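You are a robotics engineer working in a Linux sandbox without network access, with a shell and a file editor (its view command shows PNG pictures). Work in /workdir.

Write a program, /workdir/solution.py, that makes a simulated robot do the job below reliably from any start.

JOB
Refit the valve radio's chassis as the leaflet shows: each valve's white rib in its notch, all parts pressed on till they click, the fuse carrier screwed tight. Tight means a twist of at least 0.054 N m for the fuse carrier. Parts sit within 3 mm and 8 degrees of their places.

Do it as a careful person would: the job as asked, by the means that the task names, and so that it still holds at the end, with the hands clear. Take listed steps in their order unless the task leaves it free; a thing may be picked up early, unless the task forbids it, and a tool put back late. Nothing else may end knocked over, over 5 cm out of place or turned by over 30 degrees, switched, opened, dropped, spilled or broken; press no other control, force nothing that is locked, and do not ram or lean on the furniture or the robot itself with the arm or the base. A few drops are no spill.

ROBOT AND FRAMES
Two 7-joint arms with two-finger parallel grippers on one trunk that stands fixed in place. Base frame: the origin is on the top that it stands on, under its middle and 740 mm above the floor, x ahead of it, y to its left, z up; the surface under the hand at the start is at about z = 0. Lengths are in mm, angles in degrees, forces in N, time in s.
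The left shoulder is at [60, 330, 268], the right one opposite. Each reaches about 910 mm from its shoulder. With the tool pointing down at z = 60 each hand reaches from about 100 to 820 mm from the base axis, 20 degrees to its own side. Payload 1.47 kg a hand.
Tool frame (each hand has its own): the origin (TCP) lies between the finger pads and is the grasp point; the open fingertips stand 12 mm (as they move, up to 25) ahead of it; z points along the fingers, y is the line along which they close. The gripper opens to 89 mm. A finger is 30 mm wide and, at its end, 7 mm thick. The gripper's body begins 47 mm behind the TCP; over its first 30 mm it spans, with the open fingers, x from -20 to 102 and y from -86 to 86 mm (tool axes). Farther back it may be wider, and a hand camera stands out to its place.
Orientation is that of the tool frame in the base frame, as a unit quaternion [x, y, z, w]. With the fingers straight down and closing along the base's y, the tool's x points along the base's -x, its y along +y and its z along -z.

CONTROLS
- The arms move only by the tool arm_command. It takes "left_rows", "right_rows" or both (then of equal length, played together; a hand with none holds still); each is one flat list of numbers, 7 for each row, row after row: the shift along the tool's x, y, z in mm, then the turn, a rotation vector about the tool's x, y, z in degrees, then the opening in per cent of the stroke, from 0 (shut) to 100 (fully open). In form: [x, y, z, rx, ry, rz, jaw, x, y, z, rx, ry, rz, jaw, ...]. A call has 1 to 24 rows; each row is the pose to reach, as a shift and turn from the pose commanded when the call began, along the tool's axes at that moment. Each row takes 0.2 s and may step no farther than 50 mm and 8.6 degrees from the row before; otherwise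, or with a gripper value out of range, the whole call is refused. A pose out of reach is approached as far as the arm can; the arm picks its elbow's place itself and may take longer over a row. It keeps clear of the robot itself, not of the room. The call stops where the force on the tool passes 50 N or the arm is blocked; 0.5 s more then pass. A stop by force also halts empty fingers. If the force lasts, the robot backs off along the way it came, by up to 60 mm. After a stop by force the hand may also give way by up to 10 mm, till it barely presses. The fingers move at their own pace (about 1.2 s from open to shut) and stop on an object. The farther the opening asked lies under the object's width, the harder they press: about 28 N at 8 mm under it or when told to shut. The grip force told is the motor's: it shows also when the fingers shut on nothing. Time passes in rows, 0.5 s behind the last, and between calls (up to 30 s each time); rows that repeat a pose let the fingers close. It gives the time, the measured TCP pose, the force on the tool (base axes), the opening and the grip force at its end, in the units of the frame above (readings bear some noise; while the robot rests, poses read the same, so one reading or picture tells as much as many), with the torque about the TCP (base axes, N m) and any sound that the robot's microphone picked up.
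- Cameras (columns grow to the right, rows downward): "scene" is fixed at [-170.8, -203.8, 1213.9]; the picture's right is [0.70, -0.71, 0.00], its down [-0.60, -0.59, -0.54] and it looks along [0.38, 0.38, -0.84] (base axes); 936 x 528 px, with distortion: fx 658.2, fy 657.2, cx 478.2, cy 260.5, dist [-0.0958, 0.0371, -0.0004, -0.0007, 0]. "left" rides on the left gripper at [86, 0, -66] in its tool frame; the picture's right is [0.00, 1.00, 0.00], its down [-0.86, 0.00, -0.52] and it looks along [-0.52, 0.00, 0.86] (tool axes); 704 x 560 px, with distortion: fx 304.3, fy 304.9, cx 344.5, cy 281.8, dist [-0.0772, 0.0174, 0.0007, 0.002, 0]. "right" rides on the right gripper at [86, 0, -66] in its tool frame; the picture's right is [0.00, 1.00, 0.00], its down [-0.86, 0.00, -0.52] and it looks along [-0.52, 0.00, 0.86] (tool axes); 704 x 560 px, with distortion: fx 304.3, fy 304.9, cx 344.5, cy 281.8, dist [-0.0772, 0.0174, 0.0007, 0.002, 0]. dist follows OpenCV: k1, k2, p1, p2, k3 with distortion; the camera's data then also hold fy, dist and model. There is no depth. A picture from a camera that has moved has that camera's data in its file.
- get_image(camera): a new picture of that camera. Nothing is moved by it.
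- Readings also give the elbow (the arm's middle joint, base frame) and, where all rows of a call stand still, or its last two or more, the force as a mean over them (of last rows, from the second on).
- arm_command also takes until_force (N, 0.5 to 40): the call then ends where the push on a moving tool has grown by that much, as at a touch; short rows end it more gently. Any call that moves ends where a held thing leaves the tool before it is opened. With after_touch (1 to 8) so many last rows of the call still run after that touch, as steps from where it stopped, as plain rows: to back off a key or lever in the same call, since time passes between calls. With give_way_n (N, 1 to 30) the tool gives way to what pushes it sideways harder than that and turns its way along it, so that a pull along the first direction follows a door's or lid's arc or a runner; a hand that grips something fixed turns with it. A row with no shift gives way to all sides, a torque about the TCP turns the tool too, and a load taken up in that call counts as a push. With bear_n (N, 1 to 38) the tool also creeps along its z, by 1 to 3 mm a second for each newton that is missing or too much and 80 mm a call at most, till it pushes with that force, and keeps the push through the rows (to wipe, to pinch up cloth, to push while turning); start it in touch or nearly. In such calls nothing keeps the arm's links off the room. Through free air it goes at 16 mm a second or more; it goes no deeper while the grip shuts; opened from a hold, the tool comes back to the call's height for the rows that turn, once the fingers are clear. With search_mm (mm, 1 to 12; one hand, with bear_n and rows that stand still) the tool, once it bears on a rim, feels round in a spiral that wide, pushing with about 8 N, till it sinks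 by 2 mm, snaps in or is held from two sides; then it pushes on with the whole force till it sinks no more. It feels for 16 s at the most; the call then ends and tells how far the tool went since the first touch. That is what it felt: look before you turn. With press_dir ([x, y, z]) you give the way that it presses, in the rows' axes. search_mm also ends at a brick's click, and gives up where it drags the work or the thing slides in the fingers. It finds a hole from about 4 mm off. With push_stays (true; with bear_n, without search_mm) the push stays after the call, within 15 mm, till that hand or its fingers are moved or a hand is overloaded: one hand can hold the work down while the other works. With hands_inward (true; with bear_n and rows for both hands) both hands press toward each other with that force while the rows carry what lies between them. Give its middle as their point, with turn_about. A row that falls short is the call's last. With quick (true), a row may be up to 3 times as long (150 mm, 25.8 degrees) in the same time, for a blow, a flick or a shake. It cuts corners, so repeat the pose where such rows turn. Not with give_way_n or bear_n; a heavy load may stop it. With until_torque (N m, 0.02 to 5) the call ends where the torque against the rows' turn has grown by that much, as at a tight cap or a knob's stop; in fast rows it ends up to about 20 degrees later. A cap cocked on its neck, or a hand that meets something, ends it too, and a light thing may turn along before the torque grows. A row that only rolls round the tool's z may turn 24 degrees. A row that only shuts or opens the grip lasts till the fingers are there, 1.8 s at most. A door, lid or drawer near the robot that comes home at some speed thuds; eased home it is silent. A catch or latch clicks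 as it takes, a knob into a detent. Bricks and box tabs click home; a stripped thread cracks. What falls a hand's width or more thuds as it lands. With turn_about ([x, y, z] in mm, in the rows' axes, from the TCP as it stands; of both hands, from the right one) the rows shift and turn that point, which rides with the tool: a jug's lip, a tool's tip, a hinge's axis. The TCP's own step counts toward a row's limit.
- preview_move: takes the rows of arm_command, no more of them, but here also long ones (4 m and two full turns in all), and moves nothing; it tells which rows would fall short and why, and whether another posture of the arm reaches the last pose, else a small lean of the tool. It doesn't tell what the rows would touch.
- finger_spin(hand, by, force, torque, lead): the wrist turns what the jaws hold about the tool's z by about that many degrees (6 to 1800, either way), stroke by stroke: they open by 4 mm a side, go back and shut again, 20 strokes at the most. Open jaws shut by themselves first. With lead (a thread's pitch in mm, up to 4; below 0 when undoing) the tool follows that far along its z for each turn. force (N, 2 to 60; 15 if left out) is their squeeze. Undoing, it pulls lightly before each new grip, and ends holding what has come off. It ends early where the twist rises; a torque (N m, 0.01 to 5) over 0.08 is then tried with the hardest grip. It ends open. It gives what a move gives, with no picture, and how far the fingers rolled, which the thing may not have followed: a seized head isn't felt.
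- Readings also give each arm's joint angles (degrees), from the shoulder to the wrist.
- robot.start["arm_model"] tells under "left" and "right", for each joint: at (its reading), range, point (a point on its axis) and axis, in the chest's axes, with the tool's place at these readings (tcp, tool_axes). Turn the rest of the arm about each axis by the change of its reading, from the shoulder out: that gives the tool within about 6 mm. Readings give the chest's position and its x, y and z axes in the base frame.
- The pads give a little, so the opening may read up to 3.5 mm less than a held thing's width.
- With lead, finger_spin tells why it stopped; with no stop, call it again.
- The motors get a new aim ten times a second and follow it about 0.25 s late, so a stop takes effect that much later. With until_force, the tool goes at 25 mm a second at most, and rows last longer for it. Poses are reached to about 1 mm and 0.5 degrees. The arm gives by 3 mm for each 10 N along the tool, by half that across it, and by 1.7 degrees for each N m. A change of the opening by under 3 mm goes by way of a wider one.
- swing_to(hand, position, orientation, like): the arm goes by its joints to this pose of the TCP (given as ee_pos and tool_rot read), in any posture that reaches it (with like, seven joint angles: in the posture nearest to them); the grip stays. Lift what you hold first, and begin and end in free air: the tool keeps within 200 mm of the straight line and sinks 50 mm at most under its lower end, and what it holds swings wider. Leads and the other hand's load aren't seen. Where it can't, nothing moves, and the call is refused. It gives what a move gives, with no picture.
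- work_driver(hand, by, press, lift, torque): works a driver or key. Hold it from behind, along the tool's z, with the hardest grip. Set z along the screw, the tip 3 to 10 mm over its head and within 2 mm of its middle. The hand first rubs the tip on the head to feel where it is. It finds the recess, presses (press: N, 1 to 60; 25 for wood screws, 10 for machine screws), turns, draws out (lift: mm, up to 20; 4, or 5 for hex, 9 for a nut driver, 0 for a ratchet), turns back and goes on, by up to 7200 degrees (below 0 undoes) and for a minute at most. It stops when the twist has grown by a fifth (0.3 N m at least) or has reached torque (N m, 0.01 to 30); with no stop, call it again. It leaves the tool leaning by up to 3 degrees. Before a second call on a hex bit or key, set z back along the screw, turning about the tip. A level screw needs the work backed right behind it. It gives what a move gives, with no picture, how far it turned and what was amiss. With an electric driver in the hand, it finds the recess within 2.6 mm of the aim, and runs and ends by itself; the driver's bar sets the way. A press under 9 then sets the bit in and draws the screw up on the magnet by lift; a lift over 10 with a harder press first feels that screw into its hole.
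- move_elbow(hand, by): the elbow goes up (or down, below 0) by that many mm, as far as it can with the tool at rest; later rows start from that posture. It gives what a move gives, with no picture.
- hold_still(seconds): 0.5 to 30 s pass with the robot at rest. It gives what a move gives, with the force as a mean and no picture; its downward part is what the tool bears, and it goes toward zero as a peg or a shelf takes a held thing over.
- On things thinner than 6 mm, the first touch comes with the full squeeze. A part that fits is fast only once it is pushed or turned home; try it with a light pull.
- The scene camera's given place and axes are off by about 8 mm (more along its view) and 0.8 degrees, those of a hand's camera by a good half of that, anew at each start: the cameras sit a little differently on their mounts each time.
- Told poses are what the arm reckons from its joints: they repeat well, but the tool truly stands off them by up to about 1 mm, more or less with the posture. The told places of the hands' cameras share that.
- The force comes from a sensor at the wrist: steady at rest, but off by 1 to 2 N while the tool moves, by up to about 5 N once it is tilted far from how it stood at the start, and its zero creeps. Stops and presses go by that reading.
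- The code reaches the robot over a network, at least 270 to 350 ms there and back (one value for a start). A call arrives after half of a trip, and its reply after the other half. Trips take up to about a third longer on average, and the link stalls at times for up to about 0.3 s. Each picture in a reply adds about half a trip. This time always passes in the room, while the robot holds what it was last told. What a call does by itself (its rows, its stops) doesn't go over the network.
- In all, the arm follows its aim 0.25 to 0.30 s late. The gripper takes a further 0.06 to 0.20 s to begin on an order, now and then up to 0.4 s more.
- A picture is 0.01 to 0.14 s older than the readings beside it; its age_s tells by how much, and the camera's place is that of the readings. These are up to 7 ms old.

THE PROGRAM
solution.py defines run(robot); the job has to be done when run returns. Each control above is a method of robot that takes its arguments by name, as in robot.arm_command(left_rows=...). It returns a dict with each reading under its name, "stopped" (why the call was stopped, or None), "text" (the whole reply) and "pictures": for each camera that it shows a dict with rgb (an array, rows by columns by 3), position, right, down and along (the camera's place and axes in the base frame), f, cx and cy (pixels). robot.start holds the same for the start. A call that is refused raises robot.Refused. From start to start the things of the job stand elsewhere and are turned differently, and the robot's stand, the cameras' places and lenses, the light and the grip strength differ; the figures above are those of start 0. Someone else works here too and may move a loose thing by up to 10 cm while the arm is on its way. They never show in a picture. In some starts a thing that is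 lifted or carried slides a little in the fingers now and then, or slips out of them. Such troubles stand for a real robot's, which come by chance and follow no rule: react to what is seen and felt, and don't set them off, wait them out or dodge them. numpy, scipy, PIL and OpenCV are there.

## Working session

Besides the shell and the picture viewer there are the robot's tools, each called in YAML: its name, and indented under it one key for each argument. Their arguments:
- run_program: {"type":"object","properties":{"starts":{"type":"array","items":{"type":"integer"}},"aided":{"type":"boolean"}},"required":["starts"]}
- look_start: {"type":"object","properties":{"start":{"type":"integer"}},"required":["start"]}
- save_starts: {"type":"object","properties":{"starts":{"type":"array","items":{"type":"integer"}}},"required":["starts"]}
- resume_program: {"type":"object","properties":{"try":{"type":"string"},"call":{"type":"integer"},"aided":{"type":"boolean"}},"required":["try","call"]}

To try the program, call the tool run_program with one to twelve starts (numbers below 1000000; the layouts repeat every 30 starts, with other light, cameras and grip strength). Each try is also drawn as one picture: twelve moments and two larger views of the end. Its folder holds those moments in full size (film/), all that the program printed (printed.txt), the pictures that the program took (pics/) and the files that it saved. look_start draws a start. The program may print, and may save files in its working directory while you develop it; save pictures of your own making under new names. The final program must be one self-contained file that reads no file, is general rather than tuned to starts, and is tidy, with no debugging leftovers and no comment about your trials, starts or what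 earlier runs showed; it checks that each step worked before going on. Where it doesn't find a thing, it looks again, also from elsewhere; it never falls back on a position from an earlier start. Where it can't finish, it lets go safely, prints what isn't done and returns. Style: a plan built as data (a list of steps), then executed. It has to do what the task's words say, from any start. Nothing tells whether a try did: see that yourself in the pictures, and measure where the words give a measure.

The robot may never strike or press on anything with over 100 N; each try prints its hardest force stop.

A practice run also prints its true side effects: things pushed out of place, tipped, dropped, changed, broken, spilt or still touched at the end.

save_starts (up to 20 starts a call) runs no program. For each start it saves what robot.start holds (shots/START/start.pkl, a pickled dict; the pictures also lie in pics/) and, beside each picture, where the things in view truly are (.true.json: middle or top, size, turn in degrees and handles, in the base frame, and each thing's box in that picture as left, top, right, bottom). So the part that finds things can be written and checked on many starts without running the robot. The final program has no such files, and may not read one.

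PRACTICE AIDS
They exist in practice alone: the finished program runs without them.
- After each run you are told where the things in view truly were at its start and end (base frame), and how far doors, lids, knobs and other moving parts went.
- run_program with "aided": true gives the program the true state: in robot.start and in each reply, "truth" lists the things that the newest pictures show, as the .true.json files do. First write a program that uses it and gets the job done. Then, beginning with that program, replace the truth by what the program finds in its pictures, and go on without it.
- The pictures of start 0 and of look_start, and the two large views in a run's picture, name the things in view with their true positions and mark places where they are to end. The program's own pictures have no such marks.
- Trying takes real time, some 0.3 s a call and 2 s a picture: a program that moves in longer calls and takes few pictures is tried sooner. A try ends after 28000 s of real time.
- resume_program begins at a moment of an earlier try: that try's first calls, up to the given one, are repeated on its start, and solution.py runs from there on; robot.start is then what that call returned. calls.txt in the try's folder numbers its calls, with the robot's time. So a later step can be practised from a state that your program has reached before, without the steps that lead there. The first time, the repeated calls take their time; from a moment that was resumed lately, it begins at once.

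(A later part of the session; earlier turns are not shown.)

```bash
cd /workdir; cat src/g_parts.py src/h_bench.py
```

```text
@dataclass(eq=False)
class Thing:
    """One part, where it was last seen."""
    kind: Kind
    foot: np.ndarray
    axes: np.ndarray
    doubt: float = 0.0      # how far off its place may be
    trust: float = 0.0      # how much speaks for its being there
    seen: int = 0           # the number of the last look that showed it
    stripes: np.ndarray = field(default_factory=lambda: np.zeros((2, 180)))
    failed: list = field(default_factory=list)      # the hands and tool axes with which it has been tried
    misfits: list = field(default_factory=list)     # the steps in whose place it sits without a click

    @property
    def middle(self):
        return self.foot + self.axes[:, 2] * self.kind.height / 2

    @property
    def standing(self):
        return self.axes[2, 2] > 0.95

    def rings(self, count=24):
        return self.foot + self.kind.rings(count) @ self.axes.T

    def prism(self):
        kind, top = self.kind, self.rings(8)[..., 2].max()
        if abs(self.axes[2, 2]) < 0.95:
            return prism(self.middle, (kind.height / 2, max(kind.radius, kind.breadth)), bearing(self.axes[:, 2]), top)
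        if kind.breadth:
            return prism(self.middle, (kind.radius, kind.breadth), bearing(self.axes[:, 0]), top)
        return prism(self.middle, (0, 0), 0, top, kind.radius)

    def moved(self, change):
        """The same part shifted, and turned about its middle."""
        axes = spin(change[3:]) @ self.axes
        return Thing(self.kind, self.middle + change[:3] - axes[:, 2] * self.kind.height / 2, axes)

    def balls(self):
        return carry_balls(self.kind.balls(), self.foot, self.axes)

    def overlaps(self, other):
        return ball_gap(self.balls(), other.balls()) < -8

    def merge(self, other):
        """Take in a new sight of the same part."""
        self.trust = min(self.trust + other.trust, 4)
        moved = length(other.middle - self.middle) > 4 + 2 * (self.doubt + other.doubt)
        self.stripes = other.stripes + self.stripes * (not moved)
        if moved or other.doubt < self.doubt + 0.3:
            self.foot, self.doubt = other.foot, other.doubt
            if not self.standing:
                self.axes = other.axes
            elif self.kind.breadth:
                change = bearing(other.axes[:, 0]) - bearing(self.axes[:, 0])
                self.axes = turn(2, wrap(change, 360 / self.kind.symmetry)) @ self.axes


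# ---------------------------------------------------------------- finding parts in a picture

def unpack_network():
    """The layers of the small network that tells the kinds of part from the background."""
    packed = zlib.decompress(base64.b85decode("".join(NETWORK.split())))
    layers, at = {}, 0
    for name, (taps, inputs, outputs) in NETWORK_SHAPE.items():
        scale, bias = np.frombuffer(packed, "<f2", 2 * outputs, at).astype(np.float32).reshape(2, -1)
        weights = np.frombuffer(packed, np.int8, taps * inputs * outputs, at + 4 * outputs)
        layers[name] = weights.reshape(taps, inputs, outputs) * scale, bias
        at += 4 * outputs + weights.size
    return layers


def run_network(layers, rgb):
    """At half size, for each pixel: log odds of background and of each kind, height on the part, log odds of a rib."""
    def mix(name, image):
        return image @ layers[name][0][0] + layers[name][1]

    def convolve(name, image, spread=1):
        (weights, bias), (rows, columns, _) = layers[name], image.shape
        padded = np.pad(np.maximum(image, 0), ((spread, spread), (spread, spread), (0, 0)))
        image = image + bias
        for tap, (i, j) in zip(weights, itertools.product((0, spread, 2 * spread), repeat=2)):
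            image += padded[i:i + rows, j:j + columns] @ tap
        return image

    def gather(image, size):
        patches = np.lib.stride_tricks.sliding_window_view(image, (size, size, image.shape[2]))[::2, ::2]
        return patches.reshape(*patches.shape[:2], -1)

    rows, columns, _ = rgb.shape
    image = (tone(rgb) - np.float32((4.7, 4.5, 4.2))) @ np.float32(((0.6, 1.8, 1.5), (0.6, 0, -3), (0.6, -1.8, 1.5)))
    image = np.pad(image, ((1, 1 + -rows % 16), (1, 1 + -columns % 16), (0, 0)), "edge")
    levels = [convolve("e1", mix("stem", gather(image, 4)))]
    for level in "234":
        levels.append(convolve("e" + level, mix("d" + level, gather(np.maximum(levels[-1], 0), 2))))
    image = convolve("f4", levels.pop(), 2)
    for level in "321":
        image = convolve("g" + level, levels.pop() + mix("u" + level, np.maximum(image, 0)).repeat(2, 0).repeat(2, 1))
    return mix("out", np.maximum(image, 0))[:rows // 2, :columns // 2]


def segment(layers, view, expected):
    """Chances of the kinds, heights on the parts and chances of a rib; what is near is judged in a halved picture."""
    outputs = run_network(layers, view.rgb)
    size = outputs.shape[1::-1]
    pixels = level_grid((0, 0), view.size, 16, 0)[..., :2] + 8
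    ground = cv2.resize(length(view.on_level(pixels, 10) - view.position), size)
    near = (view.focal[0] / np.minimum(ground, view.cover(expected)[::2, ::2]) - 1.6).clip(0, 0.6) / 0.6
    if near.any():
        coarse = cv2.resize(run_network(layers, cv2.resize(view.rgb, size, interpolation=cv2.INTER_AREA)), size)
        outputs = outputs + near[..., None].astype(np.float32) * (coarse - outputs)
    odds = np.exp(outputs[..., :-2] - outputs[..., :-2].max(-1, keepdims=True))
    return (odds / odds.sum(-1, keepdims=True), (outputs[..., -2].clip(-1, 1) + 1) / 2,
            (np.tanh(outputs[..., -1] / 2) + 1) / 2)


class Sighting:
    """The parts in one picture: fits their shapes to the pixels that the network gives to their kind."""

    SLIDE, SLIDE_AND_TURN = np.eye(6)[[0, 1]], np.eye(6)[[0, 1, 5]]
    FAINTEST, LEASH = 0.6, 30.0

    def __init__(self, view, layers, fixed, expected):
        self.view, self.fixed = view, fixed
        balls = np.concatenate([np.zeros((0, 4))] + [thing.balls() for thing in expected])
        self.chances, self.heights, self.ribs = segment(layers, view, balls)
        self.labels = self.chances.argmax(-1)
        self.unclaimed = self.labels > 0
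        self.chassis_due, self.chassis_found, self.true_eye = 0, 0, (view.position, view.axes)

    def as_told(self, point):
        """Where a point of the chassis lies as the arm reckons it in this posture."""
        return self.view.position + self.view.axes @ ((point - self.true_eye[0]) @ self.true_eye[1])

    def scale(self, point):
        """Pixels to a millimetre at a point."""
        return self.view.focal[0] / length(point - self.view.position)

    def weight(self, thing):
        return min(self.scale(thing.middle), 1.7) ** 2 * (self.scale(thing.middle) > self.FAINTEST)

    def hold(self, thing):
        """Leave out a part that is in the hand, and what lies behind it."""
        self.claim(thing)
        self.view.robot_depth = np.minimum(self.view.robot_depth, self.view.cover(thing.balls()))

    def hulls(self, thing):
        """The thing's slices, each as its outline's corners in space and in the picture."""
        rings = thing.rings()
        slices = np.concatenate([rings[:-1], rings[1:]], 1)
        pixels = self.view.project(slices)
        corners = [cv2.convexHull(each.astype(np.float32), returnPoints=False)[:, 0] for each in pixels]
        return [(slices[i, which], pixels[i, which]) for i, which in enumerate(corners)]

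    def contour(self, thing):
        """Points on the thing's outline, and the outward direction in the picture at each."""
        hulls, points, normals = self.hulls(thing), [], []
        outward = [unit((np.roll(pixels, -1, 0) - pixels)[:, ::-1] * (1, -1)) for _, pixels in hulls]
        for (corners, pixels), directions in zip(hulls, outward):
            run = np.r_[0, np.cumsum(length(np.roll(pixels, -1, 0) - pixels))]
            edge, share = np.divmod(np.interp(np.arange(1, run[-1], 3), run, np.arange(len(run))), 1)
            edge = edge.astype(int)
            points.append(corners[edge] + share[:, None] * (np.roll(corners, -1, 0) - corners)[edge])
            normals.append(directions[edge])
        points, normals = np.concatenate(points), np.concatenate(normals)
        probes = self.view.project(points) + 0.3 * normals
        outer = np.all([(probes @ directions.T > (pixels * directions).sum(-1)).any(-1)
                        for (_, pixels), directions in zip(hulls, outward)], 0)
        return points[outer], normals[outer]

    def silhouette(self, thing):
        mask = np.zeros(self.labels.shape, np.uint8)
        for _, pixels in self.hulls(thing):
            cv2.fillConvexPoly(mask, (8 * pixels - 4).round().astype(np.int32), 1, cv2.LINE_4, 4)
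        return mask

    def in_sight(self, points):
        return self.view.sees(points)[0] & ~hidden(self.view.position, points, self.fixed)

    def refine(self, thing, moves):
        """Shift and turn a thing, by these moves only, till its outline lies on the edge of its pixels."""
        own = np.dstack([self.chances[..., KINDS.index(thing.kind) + 1], self.chances[..., 0]])
        total, information = np.zeros(len(moves)), np.eye(len(moves)) / self.LEASH ** 2
        scale, fitted = self.scale(thing.middle), thing.moved(np.zeros(6))
        for window in 3 + scale * np.array([7, 4, 2, 1]):
            points, normals = self.contour(fitted)
            seen = self.in_sight(points)
            if seen.sum() < 8:
                break
            points, normals = points[seen], normals[seen]
            pixels, steps = self.view.project(points), np.arange(-window, window + 0.1, 0.5)
            inside, ground = np.moveaxis(sample(own, (pixels[:, None] + normals[:, None] * steps[:, None] - 0.5) / 2), -1, 0)
            lead, rows = inside - ground, np.arange(len(points))
            edges = (lead[:, :-1] > 0) & (lead[:, 1:] <= 0) & (inside[:, :-1] > 0.3)
            at = np.where(edges, abs(steps[:-1] + 0.25), np.inf).argmin(1)
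            shifts = steps[at] + 0.5 * lead[rows, at] / np.maximum(lead[rows, at] - lead[rows, at + 1], 1e-6)
            flows = moves[:, None, :3] + np.cross(np.radians(moves[:, None, 3:]), points - fitted.middle)
            rates = ((self.view.project(points + 0.1 * flows) - pixels) * normals).sum(-1).T / 0.1
            change = np.zeros(len(moves))
            for _ in range(3):
                weights = edges.any(1) / (1 + ((shifts - rates @ change) / (0.25 * window)) ** 2) / 6
                information = rates.T @ (weights[:, None] * rates) + np.eye(len(moves)) / self.LEASH ** 2
                change = np.linalg.solve(information, rates.T @ (weights * shifts) - total / self.LEASH ** 2)
            total += change
            fitted = thing.moved(total @ moves)
        fitted.doubt = math.sqrt(np.linalg.inv(information)[:2, :2].trace()) + 0.3 / scale
        return fitted

    def support(self, thing):
        """How much of the thing is in plain view, and how much of that is shown as its kind."""
        rings = thing.rings(8)
        rings = 0.7 * rings + 0.3 * rings.mean(1, keepdims=True)
        levels = np.linspace(0.1, 0.9, 7) * thing.kind.height
        shares = np.array([np.interp(levels, [z for z, _ in thing.kind.profile], row) for row in np.eye(len(rings))])
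        points = np.tensordot(shares.T, rings, 1).reshape(-1, 3)
        column, row = (self.view.project(points) // 2).clip(0, self.view.size // 2 - 1).astype(int).T
        own = self.labels[row, column] == KINDS.index(thing.kind) + 1
        plain = self.in_sight(points) & (own | (self.labels[row, column] == 0))
        return plain.mean(), own[plain].mean() if plain.any() else 0.0

    def claim(self, thing):
        """Mark a thing's pixels as accounted for."""
        own = self.labels == KINDS.index(thing.kind) + 1
        self.unclaimed &= ~(own & (cv2.dilate(self.silhouette(thing), np.ones((5, 5))) > 0))

    def guesses(self, kind, pixels, heights, level):
        """Ways in which a part of this kind could make these pixels: standing, then lying."""
        votes = self.view.on_level(pixels, level + heights * kind.height)
        few = votes[::1 + len(votes) // 150]
        crowd = length(few[:, None, :2] - few[:, :2]) < 1.2 * kind.radius + kind.breadth / 2
        foot = np.r_[few[crowd[crowd.sum(1).argmax()], :2].mean(0), level]
        foot[:2] += 0.4 * kind.radius * unit(foot - self.view.position)[:2]
        for yaw in np.arange(0, 360 / kind.symmetry, 30) if kind.breadth else [0]:
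            yield Thing(kind, foot, turn(2, yaw))
        spots = self.view.on_level(pixels, level + kind.radius)
        middle = spots.mean(0)
        uphill = (heights - heights.mean()) @ (spots - middle)
        longest = np.linalg.svd(spots - middle, full_matrices=False)[2][0]
        for way in (longest * np.sign(longest @ uphill + 1e-9), uphill):
            axes = turn(2, bearing(way)) @ turn(1, 90)
            yield Thing(kind, middle - axes[:, 2] * kind.height / 2, axes)

    def agreement(self, thing, patch):
        """How well a thing's silhouette and the heights on it agree with a patch of pixels, 0 to 1."""
        mask = self.silhouette(thing) > 0
        row, column = np.nonzero(mask & patch)
        if len(row) < 4:
            return 0.0
        rays = self.view.rays(np.c_[column, row][::1 + len(row) // 100] * 2 + 0.5)
        heights = self.heights[row, column][::1 + len(row) // 100] * thing.kind.height
        spines = thing.foot + heights[:, None] * thing.axes[:, 2] - self.view.position
        apart = length(np.cross(spines, rays)) - math.hypot(thing.kind.radius, thing.kind.breadth)
        plain, shown = self.support(thing)
        return shown * (plain > 0.2) * math.sqrt(len(row) / patch.sum()) * (apart < 3).mean()

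    def things(self, levels):
        """The parts that account for the unclaimed pixels; levels tells what a spot may stand on."""
        found = []
        for label in np.unique(self.labels[self.unclaimed]):
            kind = KINDS[label - 1]
            for _ in range(6):
                count, patches, sizes, _ = cv2.connectedComponentsWithStats(
                    (self.unclaimed & (self.labels == label)).astype(np.uint8))
                if count < 2 or sizes[1:, cv2.CC_STAT_AREA].max() < 10:
                    break
                patch = patches == 1 + sizes[1:, cv2.CC_STAT_AREA].argmax()
                thing = self.explain(kind, patch, levels)
                if thing:
                    found.append(thing)
                    self.claim(thing)
                else:
                    self.unclaimed &= ~patch
        return found

    def explain(self, kind, patch, levels):
        row, column = np.nonzero(patch)
        pixels, best, chosen = np.c_[column, row] * 2 + 0.5, 0.5, None
        for level in (0.0, PLATE_TOP):
            spot = self.view.on_level(pixels.mean(0), level + kind.radius)
            scale = self.scale(spot)
            if scale < self.FAINTEST or level not in levels(spot) or 4 * len(row) < 0.6 * (scale * kind.radius) ** 2:
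                continue
            for guess in self.guesses(kind, pixels, self.heights[row, column], level):
                if guess.standing or best < 0.85:
                    thing = self.refine(guess, self.SLIDE if guess.standing and not kind.breadth else self.SLIDE_AND_TURN)
                    score = self.agreement(thing, patch) - 0.1 * (not thing.standing) - 0.1 * (level > 0)
                    if score > best:
                        best, chosen = score, thing
        if chosen is None or chosen.doubt > 10:
            return None
        chosen.doubt += 20 * max(0.0, 0.85 - best)
        chosen.trust = self.weight(chosen) * min(1.0, 2.5 * (best - 0.5)) * self.support(chosen)[0]
        if kind.keyed and chosen.standing and self.scale(chosen.foot) > 1:
            chosen.stripes = self.stripes(chosen)
        return chosen

    def stripes(self, thing):
        """Round a standing valve's base, in steps of 2 degrees: the weighted chance of its rib, and the weights."""
        outward = circle(1, 0, 180)
        points = thing.foot + RIB_RADIUS * outward[:, None] + np.outer((3.5, 6.5, 9.5, 12.5), UP)
        offsets = self.view.position - points
        facing = (unit(offsets) * outward[:, None]).sum(-1)[:, 0]
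        eave = max((radius - RIB_RADIUS) / (height - 10.5) for height, radius in thing.kind.profile[2:])
        cells = (self.view.project(points) - 0.5) / 2
        own = sample(self.chances[..., KINDS.index(thing.kind) + 1], cells)
        plain = (self.in_sight(points) & (own > 0.3)).all(1) & (facing > 0.22 + 0.6 * eave)
        weights = plain * (facing * self.view.focal[0] / length(offsets[:, 0])) ** 4
        return np.array([weights * sample(self.ribs, cells).mean(1), weights])


def rib_bearing(stripes):
    """Where the white rib points, or None where it has not been seen."""
    chance = stripes[0] / (stripes[1] + 0.01)
    peak = np.convolve(np.tile(chance, 3), np.ones(7), "same")[180:360].argmax()
    near = np.arange(peak - 9, peak + 10)
    if chance[peak] < 0.55 or stripes[1, near[3:-3] % 180].min() < 0.08:
        return None
    return 2 * np.average(near, weights=np.maximum(chance[near % 180] - 0.3 * chance[peak], 0))


# ---------------------------------------------------------------- what the pictures have shown of the table

# What stands up from the bare chassis: middle, radius and top.
STUBS = [*(((u, v), 17, 55) for u, v in ((-135, 75), (-72, 75), (-135, 12), (-15, 12), (105, 12))),
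         *(((u, 75), 15.5, 57) for u in (-12, 45)), *(((u, 12), 13, 84) for u in (-75, 45)),
         *(((u, -62), 4, 63) for u in (-148, -103, -58)), *(((u, -80), 4, 60) for u in (5, 69, 133)),
         ((109, 76), 14, 90), ((146, 76), 9, 95)]
CAMERA = np.array([86.4, 0, -66.3])
TALLEST = max(kind.height for kind in KINDS)


def level_prism(top):
    return prism((0, 0), (3000, 3000), 0, top)


class Bench:
    """The walls, the leaflet, the chassis and the parts, as far as they have been seen."""

    def __init__(self, arms):
        self.arms, self.layers, self.chassis = arms, unpack_network(), Chassis()
        self.edges = np.array([660, max((arms.balls("left") @ (0, 1, 0, 1)).max() + 20, SHOULDER["left"][1] + 170)])
        self.edge_found = False
        self.leaflet = None
        self.loose, self.fitted = [], []
        self.looks = 0
        self.cells = level_grid((-30, -630), (720, 1100), 30, 20).reshape(-1, 3)
        self.covered = np.zeros(len(self.cells))

    def room(self):
        """The robot's stand, the walls behind the table's edges, the leaflet, and the other kit to its right."""
        back, left = self.edges + 15
        prisms = MAST + ARM_FEET + [prism((back + 1000, 0), (1000, 3000), 0, 3000),
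                                    prism((0, left + 1000), (3000, 1000), 0, 3000)]
        if self.leaflet is None:
            return prisms + [prism((1430, 0), (1000, 3000), 0, 275), level_prism(150)]
        (x, y, yaw), (run, _, top) = self.leaflet, LEAFLET_RISE
        return prisms + [prism(turn(2, yaw) @ (102, 0, 0) + (x, y, 0), (110, LEAFLET_HALF + 3), yaw, top, lean=run / top),
                         prism((x + 100, y - 1250), (150, 550), 0, 300), prism((400, y - 1200), (400, 550), 0, 150)]

    def built(self):
        """The chassis with all that stands on it."""
        place, yaw = self.chassis.place, self.chassis.yaw
        return ([prism(place((0, 0, 0)), PLATE_HALF, yaw, PLATE_TOP),
                 prism(place((*TRANSFORMER[0], 0)), TRANSFORMER[1], yaw, 82)]
                + [prism(place((*middle, 0)), (0, 0), 0, top, radius) for middle, radius, top in STUBS]
                + [self.seated(step).prism() for step in self.fitted])

    def screens(self):
        """The large things that may hide a part."""
        return MAST + (self.built()[:2] if self.leaflet else [])

    def obstacles(self, but=None):
        """What a gripper has to keep clear of when it goes down, beside the table itself."""
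        return self.room() + self.built() + [thing.prism() for thing in self.loose if thing is not but]

    def airspace(self):
        """What a swing has to keep clear of, wherever the loose parts may be by now."""
        if self.leaflet is None:
            return self.room()
        return self.room() + self.skyline()

    def skyline(self):
        standing = self.built() + [thing.prism() for thing in self.loose]
        return [each for each in standing if each.top > TALLEST + 1] + [level_prism(TALLEST)]

    def seated(self, step):
        """A step's part as it is to sit."""
        return Thing(step.kind, self.chassis.place(step.seat), turn(2, self.chassis.yaw - 90 * step.kind.keyed))

    def off_chassis(self, points):
        """How far points lie outside the chassis' outline."""
        local = (points - self.chassis.place((0, 0, 0))) @ turn(2, self.chassis.yaw)
        return (abs(local[..., :2]) - PLATE_HALF).max(-1)

    def on_table(self, points, margin=0):
        """Which points lie on the stretch of the table that belongs to the job."""
        return ((points[..., :2] < self.edges - margin) & (points[..., :2] > (margin - 50, self.leaflet[1] - 570))).all(-1)

    def levels(self, spot):
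        """The heights at which something seen at this spot may rest."""
        outside = self.off_chassis(spot)
        return [0.0] * bool(outside > -25 and self.on_table(spot, -30)) + [PLATE_TOP] * bool(outside < 15)

    def view(self, camera, pictures=None):
        picture = (pictures or self.arms.robot.get_image(camera=camera)["pictures"])[camera]
        if camera in HANDS:
            position, axes = self.arms.pose(camera)
            picture = {**picture, "position": position + axes @ CAMERA}
        robot = np.concatenate([self.arms.balls(hand, laden=False) for hand in HANDS])
        return View(camera, picture, robot, self.chassis.mount(camera))

    def locate(self, views):
        """Find the chassis, and the leaflet behind it, in some pictures; tells whether both were there."""
        score, x, y, yaw = match_chassis(views)
        if score < 0.25:
            return False
        self.chassis.guess(x, y, yaw)
        if not sum(self.chassis.fit(view, self.built())[1] for view in views if view.camera in HANDS):
            return False
        for view in views:
            view.correct(self.chassis.mount(view.camera))
        self.cells[:, 2] = 20 + PLATE_TOP * (self.off_chassis(self.cells) < 0)
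        if self.leaflet is None:
            score, *leaflet = find_leaflet(views, y)
            self.leaflet = leaflet if score > 0.12 else None
        return self.leaflet is not None

    def measure_edges(self, views):
        x, y, _ = self.leaflet
        back = table_edge(views, 0, (y + 250, y + 500), x)[0]
        left, self.edge_found = table_edge(views, 1, (50, 480), y + 300)
        self.edges = np.array([max(back, x + LEAFLET_RISE[0] + 30), left if self.edge_found else max(left, self.edges[1])])

    def look(self, hand, held=None):
        """Take a picture with a hand's camera and learn from it; the held part's pixels are left out."""
        view, seated = self.view(hand), [self.seated(step) for step in self.fitted]
        sighting = Sighting(view, self.layers, self.screens(), self.loose + seated + [held] * bool(held))
        if held:
            sighting.hold(held)
        sighting.chassis_due, sighting.chassis_found = self.chassis.fit(view, self.built())
        sighting.true_eye = view.position, view.axes
        view.correct(self.chassis.mount(hand))
        for thing in seated:
            sighting.claim(thing)
        self.looks += 1
        self.absorb(sighting, seated)
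        self.covered = np.maximum(self.covered, self.clarity(view.position, view.axes, self.cells, self.arms.balls(hand)))
        return sighting

    def clarity(self, eye, axes, points, own):
        """In how many pixels a millimetre of level ground at these points shows to a hand's camera."""
        offsets = points - eye
        local, distance = offsets @ axes, length(offsets)
        clarity = (abs(local[:, :2]) < local[:, 2:] * (1.05, 0.85)).all(-1) * 304 * -offsets[:, 2] / distance ** 2
        shown = np.flatnonzero(clarity > 0.2)
        balls = np.concatenate([own, *(self.arms.balls(hand)[:8] for hand in HANDS)])
        along = unit(offsets[shown]) @ (balls[:, :3] - eye).T
        near = (along > balls[:, 3]) & (along < distance[shown, None])
        blocked = (near & (length(balls[:, :3] - eye) ** 2 - along ** 2 < (balls[:, 3] + 5) ** 2)).any(-1)
        clarity[shown[blocked | hidden(eye, points[shown], self.screens())]] = 0
        return clarity * (clarity > 0.2)

    def absorb(self, sighting, seated):
        """Weigh the parts found in a picture against those known."""
        fresh = [thing for thing in sighting.things(self.levels) if not any(map(thing.overlaps, seated))]
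        for known in self.loose:
            known.doubt = min(known.doubt + 0.2, max(known.doubt, 3))
            same = [thing for thing in fresh if thing.kind is known.kind and thing.standing == known.standing
                    and length(thing.middle - known.middle) < min(10 + 2 * (thing.doubt + known.doubt), 28)]
            if same:
                fresh.remove(same[0])
                known.merge(same[0])
                known.seen = self.looks
                continue
            plain, shown = sighting.support(known)
            if plain > 0.6 and shown < 0.2:
                known.trust -= 2 * plain * sighting.weight(known)
        for thing in fresh:
            thing.seen = self.looks
            for known in self.loose:
                if known.trust > 0 and known.overlaps(thing):
                    known.trust, thing.trust = known.trust - max(thing.trust, 0), thing.trust - known.trust
        self.loose = [thing for thing in self.loose + fresh if thing.trust > 0]
        for thing in self.loose:
            if thing.kind.keyed and thing.standing:
                thing.axes = turn(2, rib_bearing(thing.stripes) or 0)

    def stock(self, kind):
        """The loose parts of a kind, the surest first."""
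        return sorted((thing for thing in self.loose if thing.kind is kind), key=lambda thing: -thing.trust)

    def loosen(self, balls):
        """Count the snapped part that these balls touch as loose again, standing in its place."""
        gaps = {step: prism_gaps(balls, [self.seated(step).prism()]).min() for step in self.fitted if step.kind is not FUSE}
        if gaps and min(gaps.values()) < 6:
            step = min(gaps, key=gaps.get)
            thing = self.seated(step)
            thing.trust = 4
            thing.stripes = np.array([abs(wrap(np.arange(0, 360, 2) - bearing(thing.axes[:, 0]))) < 7, np.ones(180)])
            self.fitted.remove(step)
            self.loose.append(thing)
```

```bash
cd /workdir; cat src/i_plan.py src/j_scout.py
```

```text
# ---------------------------------------------------------------- choosing grips and postures

FINGER_ROOM = 5.0
PITCHES = (0, 15, 30, 45)
Stop = namedtuple("Stop", "cost joints lift")


class Grip(namedtuple("Grip", "position axes width")):
    """The tool in a part's frame, and the part's width between the pads; one grip or an array of them."""

    def tool(self, thing):
        return thing.foot + self.position @ thing.axes.T, thing.axes @ self.axes

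    def part(self, kind, position, axes):
        own = axes @ self.axes.T
        return Thing(kind, position - own @ self.position, own)

    def single(self, index):
        return Grip(self.position[index], self.axes[index], self.width)

    def turned(self, yaws):
        """The same grip at other places round the part's axis."""
        return Grip(turn(2, yaws) @ self.position, turn(2, yaws) @ self.axes, self.width)


def like_turns(kind):
    """The turns about its axis that leave a part the same."""
    return np.arange(0, 360, 360 / (kind.symmetry or 24))


def grips(thing, pitch, tight=False):
    """Arrays of grips that lean by this much from a part's axis; for a tight spot also high and off-centre ones."""
    kind = thing.kind
    sides = [(np.arange(0, 360, 15), kind.radius)]
    if kind.breadth:
        sides = [((90, 270), kind.radius), ((0, 180), kind.breadth)]
    floors = {kind.floor, max(kind.floor, kind.waist()[-1] - 12)} if tight else {kind.floor}
    for (yaws, half), lean in itertools.product(sides, {pitch, -pitch}):
        yaw, floor, shift = np.array(list(itertools.product(yaws, floors, (0, -8, 8) if tight else (0,))), float).T
        axes = tool_axes(yaw, lean)
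        height = floor + 10.3 * math.cos(math.radians(pitch)) + 15 * math.sin(math.radians(pitch))
        grip = Grip(np.outer(height, UP) + shift[:, None] * turn(2, yaw)[..., 0] - 14 * axes[..., 2], axes, 2 * half)
        positions, frames = grip.tool(thing)
        if not thing.standing:
            tips = carry_balls(hand_balls(grip.width)[len(BODY_BALLS):], positions, frames) @ (0, 0, 1, -1)
            rise = np.maximum(thing.rings(8)[..., 2].min() + 4 - tips.min(-1), 0)
            grip = grip._replace(position=grip.position + np.outer(rise, thing.axes[2]))
        x, _, z = np.moveaxis((np.outer(kind.waist(), UP) - grip.position[:, None]) @ axes, -1, 0)
        upright = carry_balls(BODY_BALLS, grip.position, axes) @ (0, 0, 1, -1)
        sound = (((abs(x) < 14.5) & (z > -12) & (z < 24)).sum(-1) > 6) & (upright.min(-1) > 7)
        sound &= (abs(frames[:, 2, 1]) < 0.1) & (frames[:, 2, 2] < -0.4)
        if sound.any():
            yield grip.single(sound)


def squeezed(width):
    """Balls that cover the gripper while it closes on this width and opens again."""
    return np.r_[hand_balls(width + 2 * FINGER_ROOM), hand_balls(width)[len(BODY_BALLS):]]


class Planner:
    """Finds how a hand can get to a part and to the part's place, while the other hand is parked."""

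    def __init__(self, arms, bench):
        self.arms, self.bench = arms, bench

    def parkings(self, hand):
        """Clear postures with the hand high up, those farthest from the other arm first."""
        joints = np.array([(q1, q2, 0, q4, 0, 180 - q2 - q4, self.arms.joints(hand)[6].clip(-100, 100))
                           for q1 in range(-75, 31, 15) for q2, q4 in ((-20, 110), (-30, 125))], float)
        spare = self.arms.gaps(hand, joints, self.bench.airspace(), hand_balls(FULL_OPENING), self.arms.balls(OTHER[hand])[:8])
        return joints[spare[:, 0] > min(30, spare[:, 0].max() - 1)]

    def parked(self, hand):
        return self.arms.balls(hand, self.parkings(hand)[0])

    def clearance(self, grip, thing, ways):
        """The gripper's least room on its way out from a part in these directions; none if the part would catch."""
        obstacles, steps = self.bench.obstacles(but=thing), np.array([0, 12, 25, 45, 70, 100])
        obstacles = [each for each in obstacles if prism_gaps(np.r_[thing.middle, 0], [each]) < 300]
        shifts = np.pad(steps[:, None] * ways[..., None, :], ((0, 0), (0, 0), (0, 1)))[:, :, None]
        balls = carry_balls(squeezed(grip.width), *grip.tool(thing))
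        room = tool_gap(balls, obstacles)
        free = room > 0
        room[free] = tool_gap(balls[free, None] + shifts[free], obstacles).min(-1)
        part = prism_gaps(thing.balls() + shifts, obstacles).min(-1)
        return np.where(part.min(-1) >= np.minimum(part[:, 0] - 0.5, 1), room, -1)

    def stops(self, hand, grip, thing, tight=False):
        """For each grip on a part there: the cost, the posture in the free air above it, and the way up to that."""
        (positions, axes), gripper, others = grip.tool(thing), squeezed(grip.width), self.parked(OTHER[hand])
        costs, joints, lifts = np.full(len(axes), np.inf), np.zeros((len(axes), 7)), np.zeros((len(axes), 3))
        ways = [UP + slant * np.cross(axes[:, :, 1], UP) for slant in ((0, 0.6, -0.6) if tight else (0,))]
        rooms = np.array([self.clearance(grip, thing, way).clip(None, 8) for way in ways])
        room, ways = rooms.max(0), np.array(ways)[rooms.argmax(0), np.arange(len(axes))]
        free = np.argsort(-room, kind="stable")[:min((room > 1.5).sum(), 48)]
        if len(free):
            balls = carry_balls(gripper, positions[free], axes[free])
            balls = np.concatenate([balls, np.tile(thing.balls(), (len(free), 1, 1))], 1)
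            rises = np.arange(12, 200, 12.0)[:, None, None] * ways[free]
            high = tool_gap(balls + np.pad(rises, ((0, 0), (0, 0), (0, 1)))[:, :, None], self.bench.skyline()) > 24
            lifts[free] = rises[np.where(high.any(0), high.argmax(0), -1), np.arange(len(free))]
            joints[free], costs[free] = self.arms.settle(
                hand, positions[free] + lifts[free], axes[free], self.bench.airspace(), gripper, others,
                room=2, ranks=range(0, 60, 4) if tight else (0, 3, 7, 12, 20))
            free = free[np.isfinite(costs[free])]
        if len(free):
            way = glide(hand, joints[free], -lifts[free], 3)
            spare = self.arms.gaps(hand, np.nan_to_num(way), self.bench.obstacles(but=thing), gripper, others).min(1)
            good = np.isfinite(way).all((1, 2)) & (spare >= (1, 20, 35)).all(-1)
            strain = abs(way[:, -1] - joints[free]).max(-1) / 4 + np.maximum(posture_cost(way[:, -1]) - 30, 0)
            costs[free] += np.where(good, strain + 4 * (8 - room[free]), np.inf)
        return Stop(costs, joints, lifts)

    def fetching(self, thing, target, pitches, busy, tight=False):
        """The hand, grip and stop to pick a part with, so that it can go on to a target (None: anywhere)."""
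        best = (np.inf, None)
        for pitch, hand in itertools.product(pitches, sorted(HANDS, key=lambda hand: hand != busy)):
            extra = 1.5 * abs(pitch - pitches[0]) + 20 * (hand != busy)
            reach = max(length(each.middle - SHOULDER[hand]) for each in (thing, target or thing))
            for grip in grips(thing, pitch, tight) if extra + 20 < best[0] and reach < 900 else ():
                stops = self.stops(hand, grip, thing, tight)
                costs = stops.cost + extra + self.dislike(hand, grip, thing)
                if target and costs.min() < best[0]:
                    costs = costs + self.onward(hand, grip, target, np.isfinite(costs))
                index = costs.argmin()
                if costs[index] < best[0]:
                    best = costs[index], (hand, grip.single(index), Stop(*(each[index] for each in stops)))
        return best[1]

    def shifting(self, thing, busy):
        """Any way to pick a part up, in order to stand it elsewhere."""
        plain, tight = (PITCHES, (0, 8, 15, 23, 30, 38, 45, 60)) if thing.standing else ((45,), (45, 53, 38, 60, 30))
        return self.fetching(thing, None, plain, busy) or self.fetching(thing, None, tight, busy, tight=True)

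    def hindrances(self, thing, busy):
        """The loose parts without which a part could be picked up."""
        loose = self.bench.loose
        near = sorted((other for other in loose if other is not thing and other.kind is not BLOCK
                       and length(other.middle - thing.middle) < 200), key=lambda other: length(other.middle - thing.middle))
        for group in [[other] for other in near[:4]] + [near[:count] for count in range(2, len(near) + 1)]:
            self.bench.loose = [other for other in loose if other not in group]
            freed = self.shifting(thing, busy)
            self.bench.loose = loose
            if freed:
                return group[::-1]
        return []

    @staticmethod
    def dislike(hand, grip, thing):
        """The cost of grips like those that have failed, and of those that turn a rib from the camera."""
        costs = np.zeros(len(grip.axes))
        for failed_hand, failed_axes in thing.failed:
            alike = np.einsum("nij,ij->n", grip.tool(thing)[1], failed_axes) > 2.75
            costs += alike * (80 if failed_hand == hand else 40)
        return costs + 20 * thing.kind.keyed * (1 - grip.axes[:, 0, 0])

    def onward(self, hand, grip, target, wanted):
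        """For each wanted grip the cost of putting the part on the target, in the best of its like turns."""
        costs, wanted = np.full(len(wanted), np.inf), np.flatnonzero(wanted)
        if target.kind.keyed:
            costs[wanted] = self.stops(hand, grip.single(wanted), target).cost
        else:
            costs[wanted] = self.stops(hand, grip.single(wanted[0]).turned(like_turns(target.kind)), target).cost.min()
        return costs

    def putting(self, hand, grip, target, yaws):
        """The target in the best of these turns, and the stop above it; None where there is no way."""
        stops = self.stops(hand, grip.turned(yaws), target)
        index = stops.cost.argmin()
        if not np.isfinite(stops.cost[index]):
            return None
        return Thing(target.kind, target.foot, target.axes @ turn(2, yaws[index])), Stop(*(each[index] for each in stops))

    def spots(self, hand, near):
        """Free spots on the table that a hand can reach, the roomiest and handiest first."""
        bench = self.bench
        cells = bench.cells * (1, 1, 0)
        room = np.minimum(prism_gaps(np.c_[cells + UP, 0 * bench.covered], bench.obstacles()),
                          prism_gaps(np.c_[cells + 100 * UP, 0 * bench.covered], bench.room()) - 60)
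        reach = np.array([length((cells - SHOULDER[each])[:, :2]) for each in (hand, near)])
        usable = (bench.on_table(cells, 90) & (cells[:, 1] > bench.leaflet[1] - 390) & (bench.covered > 0.5)
                  & (room > 42) & ((reach > 170) & (reach < 760)).all(0))
        worth = np.minimum(room, 110) - 0.4 * np.maximum(abs(reach - 430) - 140, 0).sum(0) - 0.05 * bench.off_chassis(cells)
        chosen = []
        for cell in cells[usable][np.argsort(-worth[usable])]:
            if all(length(cell - other) > 50 for other in chosen):
                chosen.append(cell)
        return chosen


# ---------------------------------------------------------------- looking round

class Scout:
    """Takes the hands' cameras to where they show what is still unknown."""

    def __init__(self, arms, bench, planner):
        self.arms, self.bench, self.planner = arms, bench, planner
        self.random = np.random.default_rng(0)
        self.busy = None
        self.first_views = {camera: bench.view(camera, arms.reply["pictures"]) for camera in ("scene", *HANDS)}
        self.sights = {hand: arms.pose(hand)[1].T @ self.first_views[hand].axes for hand in HANDS}

    def park(self, hand):
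        for joints in self.planner.parkings(hand)[:4]:
            if self.can_go(hand, joints):
                return self.arms.swing(hand, joints, self.bench.airspace())
        raise NoWay(f"the {hand} arm cannot get out of the way")

    def can_go(self, hand, joints):
        return self.arms.route(hand, joints, self.bench.airspace()) is not None

    def go(self, hand, joints):
        """Swing an arm into a posture, with the other one parked."""
        if self.busy != hand:
            self.park(OTHER[hand])
            self.busy = hand
        self.arms.swing(hand, joints, self.bench.airspace())

    def visit(self, targets, worth, distances, hands=HANDS):
        """Bring a camera to the most rewarding of some poses that face the targets; returns its hand."""
        options, count = [], 70
        for hand in hands:
            sight = self.sights[hand]
            axes = tool_axes(self.random.uniform(0, 360, count), self.random.choice((-30, -15, 0, 0, 15, 30), count))
            rays = axes @ sight @ unit(np.array([0, -0.25, 1]))
            eyes = self.random.choice(targets, count) - rays * self.random.uniform(*distances, (count, 1))
            positions = eyes - axes @ CAMERA
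            joints, costs = self.arms.settle(hand, positions, axes, self.bench.airspace(),
                                             hand_balls(self.arms.opening(hand)), self.planner.parked(OTHER[hand]))
            behind_mast = (positions[:, 0] < 120) & (positions[:, 1] * SHOULDER[hand][1] < 0)
            for i in np.flatnonzero((costs < 130) & ~behind_mast):
                gain = worth(hand, eyes[i], axes[i] @ sight, self.arms.balls(hand, joints[i]))
                options.append((gain / (80 + costs[i] + 30 * (hand != self.busy)), hand, joints[i]))
        for gain, hand, joints in sorted(options, key=lambda option: -option[0])[:5]:
            if gain > 0:
                try:
                    self.go(hand, joints)
                    return hand
                except NoWay:
                    continue
        return None

    def find_chassis(self, views):
        """Look over the table from high up till the chassis and the leaflet are found."""
        bench, unseen = self.bench, np.ones(len(self.bench.cells), bool)

        def worth(_, eye, axes, own):
            return (bench.clarity(eye, axes, bench.cells[unseen], own) > 0.35).sum()

        for attempt in range(10):
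            hand = self.visit(bench.cells[unseen], worth, (470, 600))
            if hand:
                views.append(bench.view(hand))
                unseen &= bench.clarity(*views[-1].told, bench.cells, self.arms.balls(hand)) < 0.35
            if attempt >= 2 and bench.locate(views):
                return
            unseen |= unseen.mean() < 0.2
        raise Trouble("the chassis or its leaflet is nowhere to be seen")

    def calibrate(self, hand):
        """Pictures of the chassis with the hand turned all ways, which tell how its camera sits."""
        points, yaws, views = self.bench.chassis.place(self.bench.chassis.points[::6]), [], []

        def worth(_, eye, axes, own):
            novelty = min([80, *abs(wrap(np.array(yaws) - bearing(axes[:, 0])))]) + 5
            return novelty * self.bench.clarity(eye, axes, points, own).clip(0, 1).sum()

        for _ in range(4):
            if self.visit(points, worth, (250, 400), [hand]) or self.visit(points, worth, (400, 560), [hand]):
                views.append(self.bench.look(hand).view)
                yaws.append(bearing(views[-1].axes[:, 0]))
        return views

    def sweep(self, clarity, done=lambda: False, views=None):
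        """Look at the table till all of it has been seen this clearly, or till the search is done."""
        bench = self.bench
        for _ in range(16):
            beyond = (0, 0 if bench.edge_found else 120, 0)
            wanted = (bench.on_table(bench.cells - beyond, 15) & (bench.covered < clarity)
                      & (prism_gaps(np.c_[bench.cells, 0 * bench.covered], bench.room()[:-2] + bench.screens()) > 10))
            cells = bench.cells[wanted]

            def worth(_, eye, axes, own):
                return (bench.clarity(eye, axes, cells, own) > clarity).sum() - 2

            hand = not done() and len(cells) and self.visit(cells, worth, (170 / clarity, 230 / clarity))
            if not hand:
                return
            view = bench.look(hand).view
            if views is not None:
                views.append(view)
                bench.measure_edges(views)

    def survey(self):
        views = list(self.first_views.values())
        self.find_chassis(views)
        self.bench.measure_edges(views)
        for hand in sorted(HANDS, key=lambda hand: length(self.bench.chassis.place((0, 0, 0)) - SHOULDER[hand])):
            views += self.calibrate(hand)
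        self.bench.measure_edges(views)
        self.sweep(0.58, views=views)

    def find(self, kind, count):
        """So many loose parts of a kind; where fewer are known, the table is searched anew, and closer."""
        def enough():
            return len(self.bench.stock(kind)) >= count

        for clarity in (0.58, 0.8, 1.0):
            if not enough():
                self.bench.covered[:] = 0
                self.sweep(clarity, done=enough)
        return self.bench.stock(kind)[:count]

    def find_rib(self, valve):
        """Look at a standing valve from round about till its rib shows; tells whether it did."""
        outward = circle(1, 0, 36)
        for _ in range(7):
            if valve not in self.bench.loose or rib_bearing(valve.stripes) is not None:
                break
            points, others = valve.foot + 15 * outward + 4 * UP, self.bench.obstacles(but=valve)
            unseen = 0.02 + (valve.stripes[1, ::5] < 0.1) * (1 + 9 * (valve.stripes[0] > 0.5 * valve.stripes[1] + 1e-3)[::5])

            def worth(_, eye, axes, own):
                facing = (unit(eye - points) * outward).sum(-1) * 304 / length(eye - points)
                shown = (self.bench.clarity(eye, axes, points, own) > 0) & ~hidden(eye, points, others)
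                return (unseen * shown * (facing > 0.5) * facing).sum()

            hand = self.visit([valve.foot + 25 * UP], worth, (200, 280))
            if hand:
                self.bench.look(hand)
        return rib_bearing(valve.stripes) is not None
```

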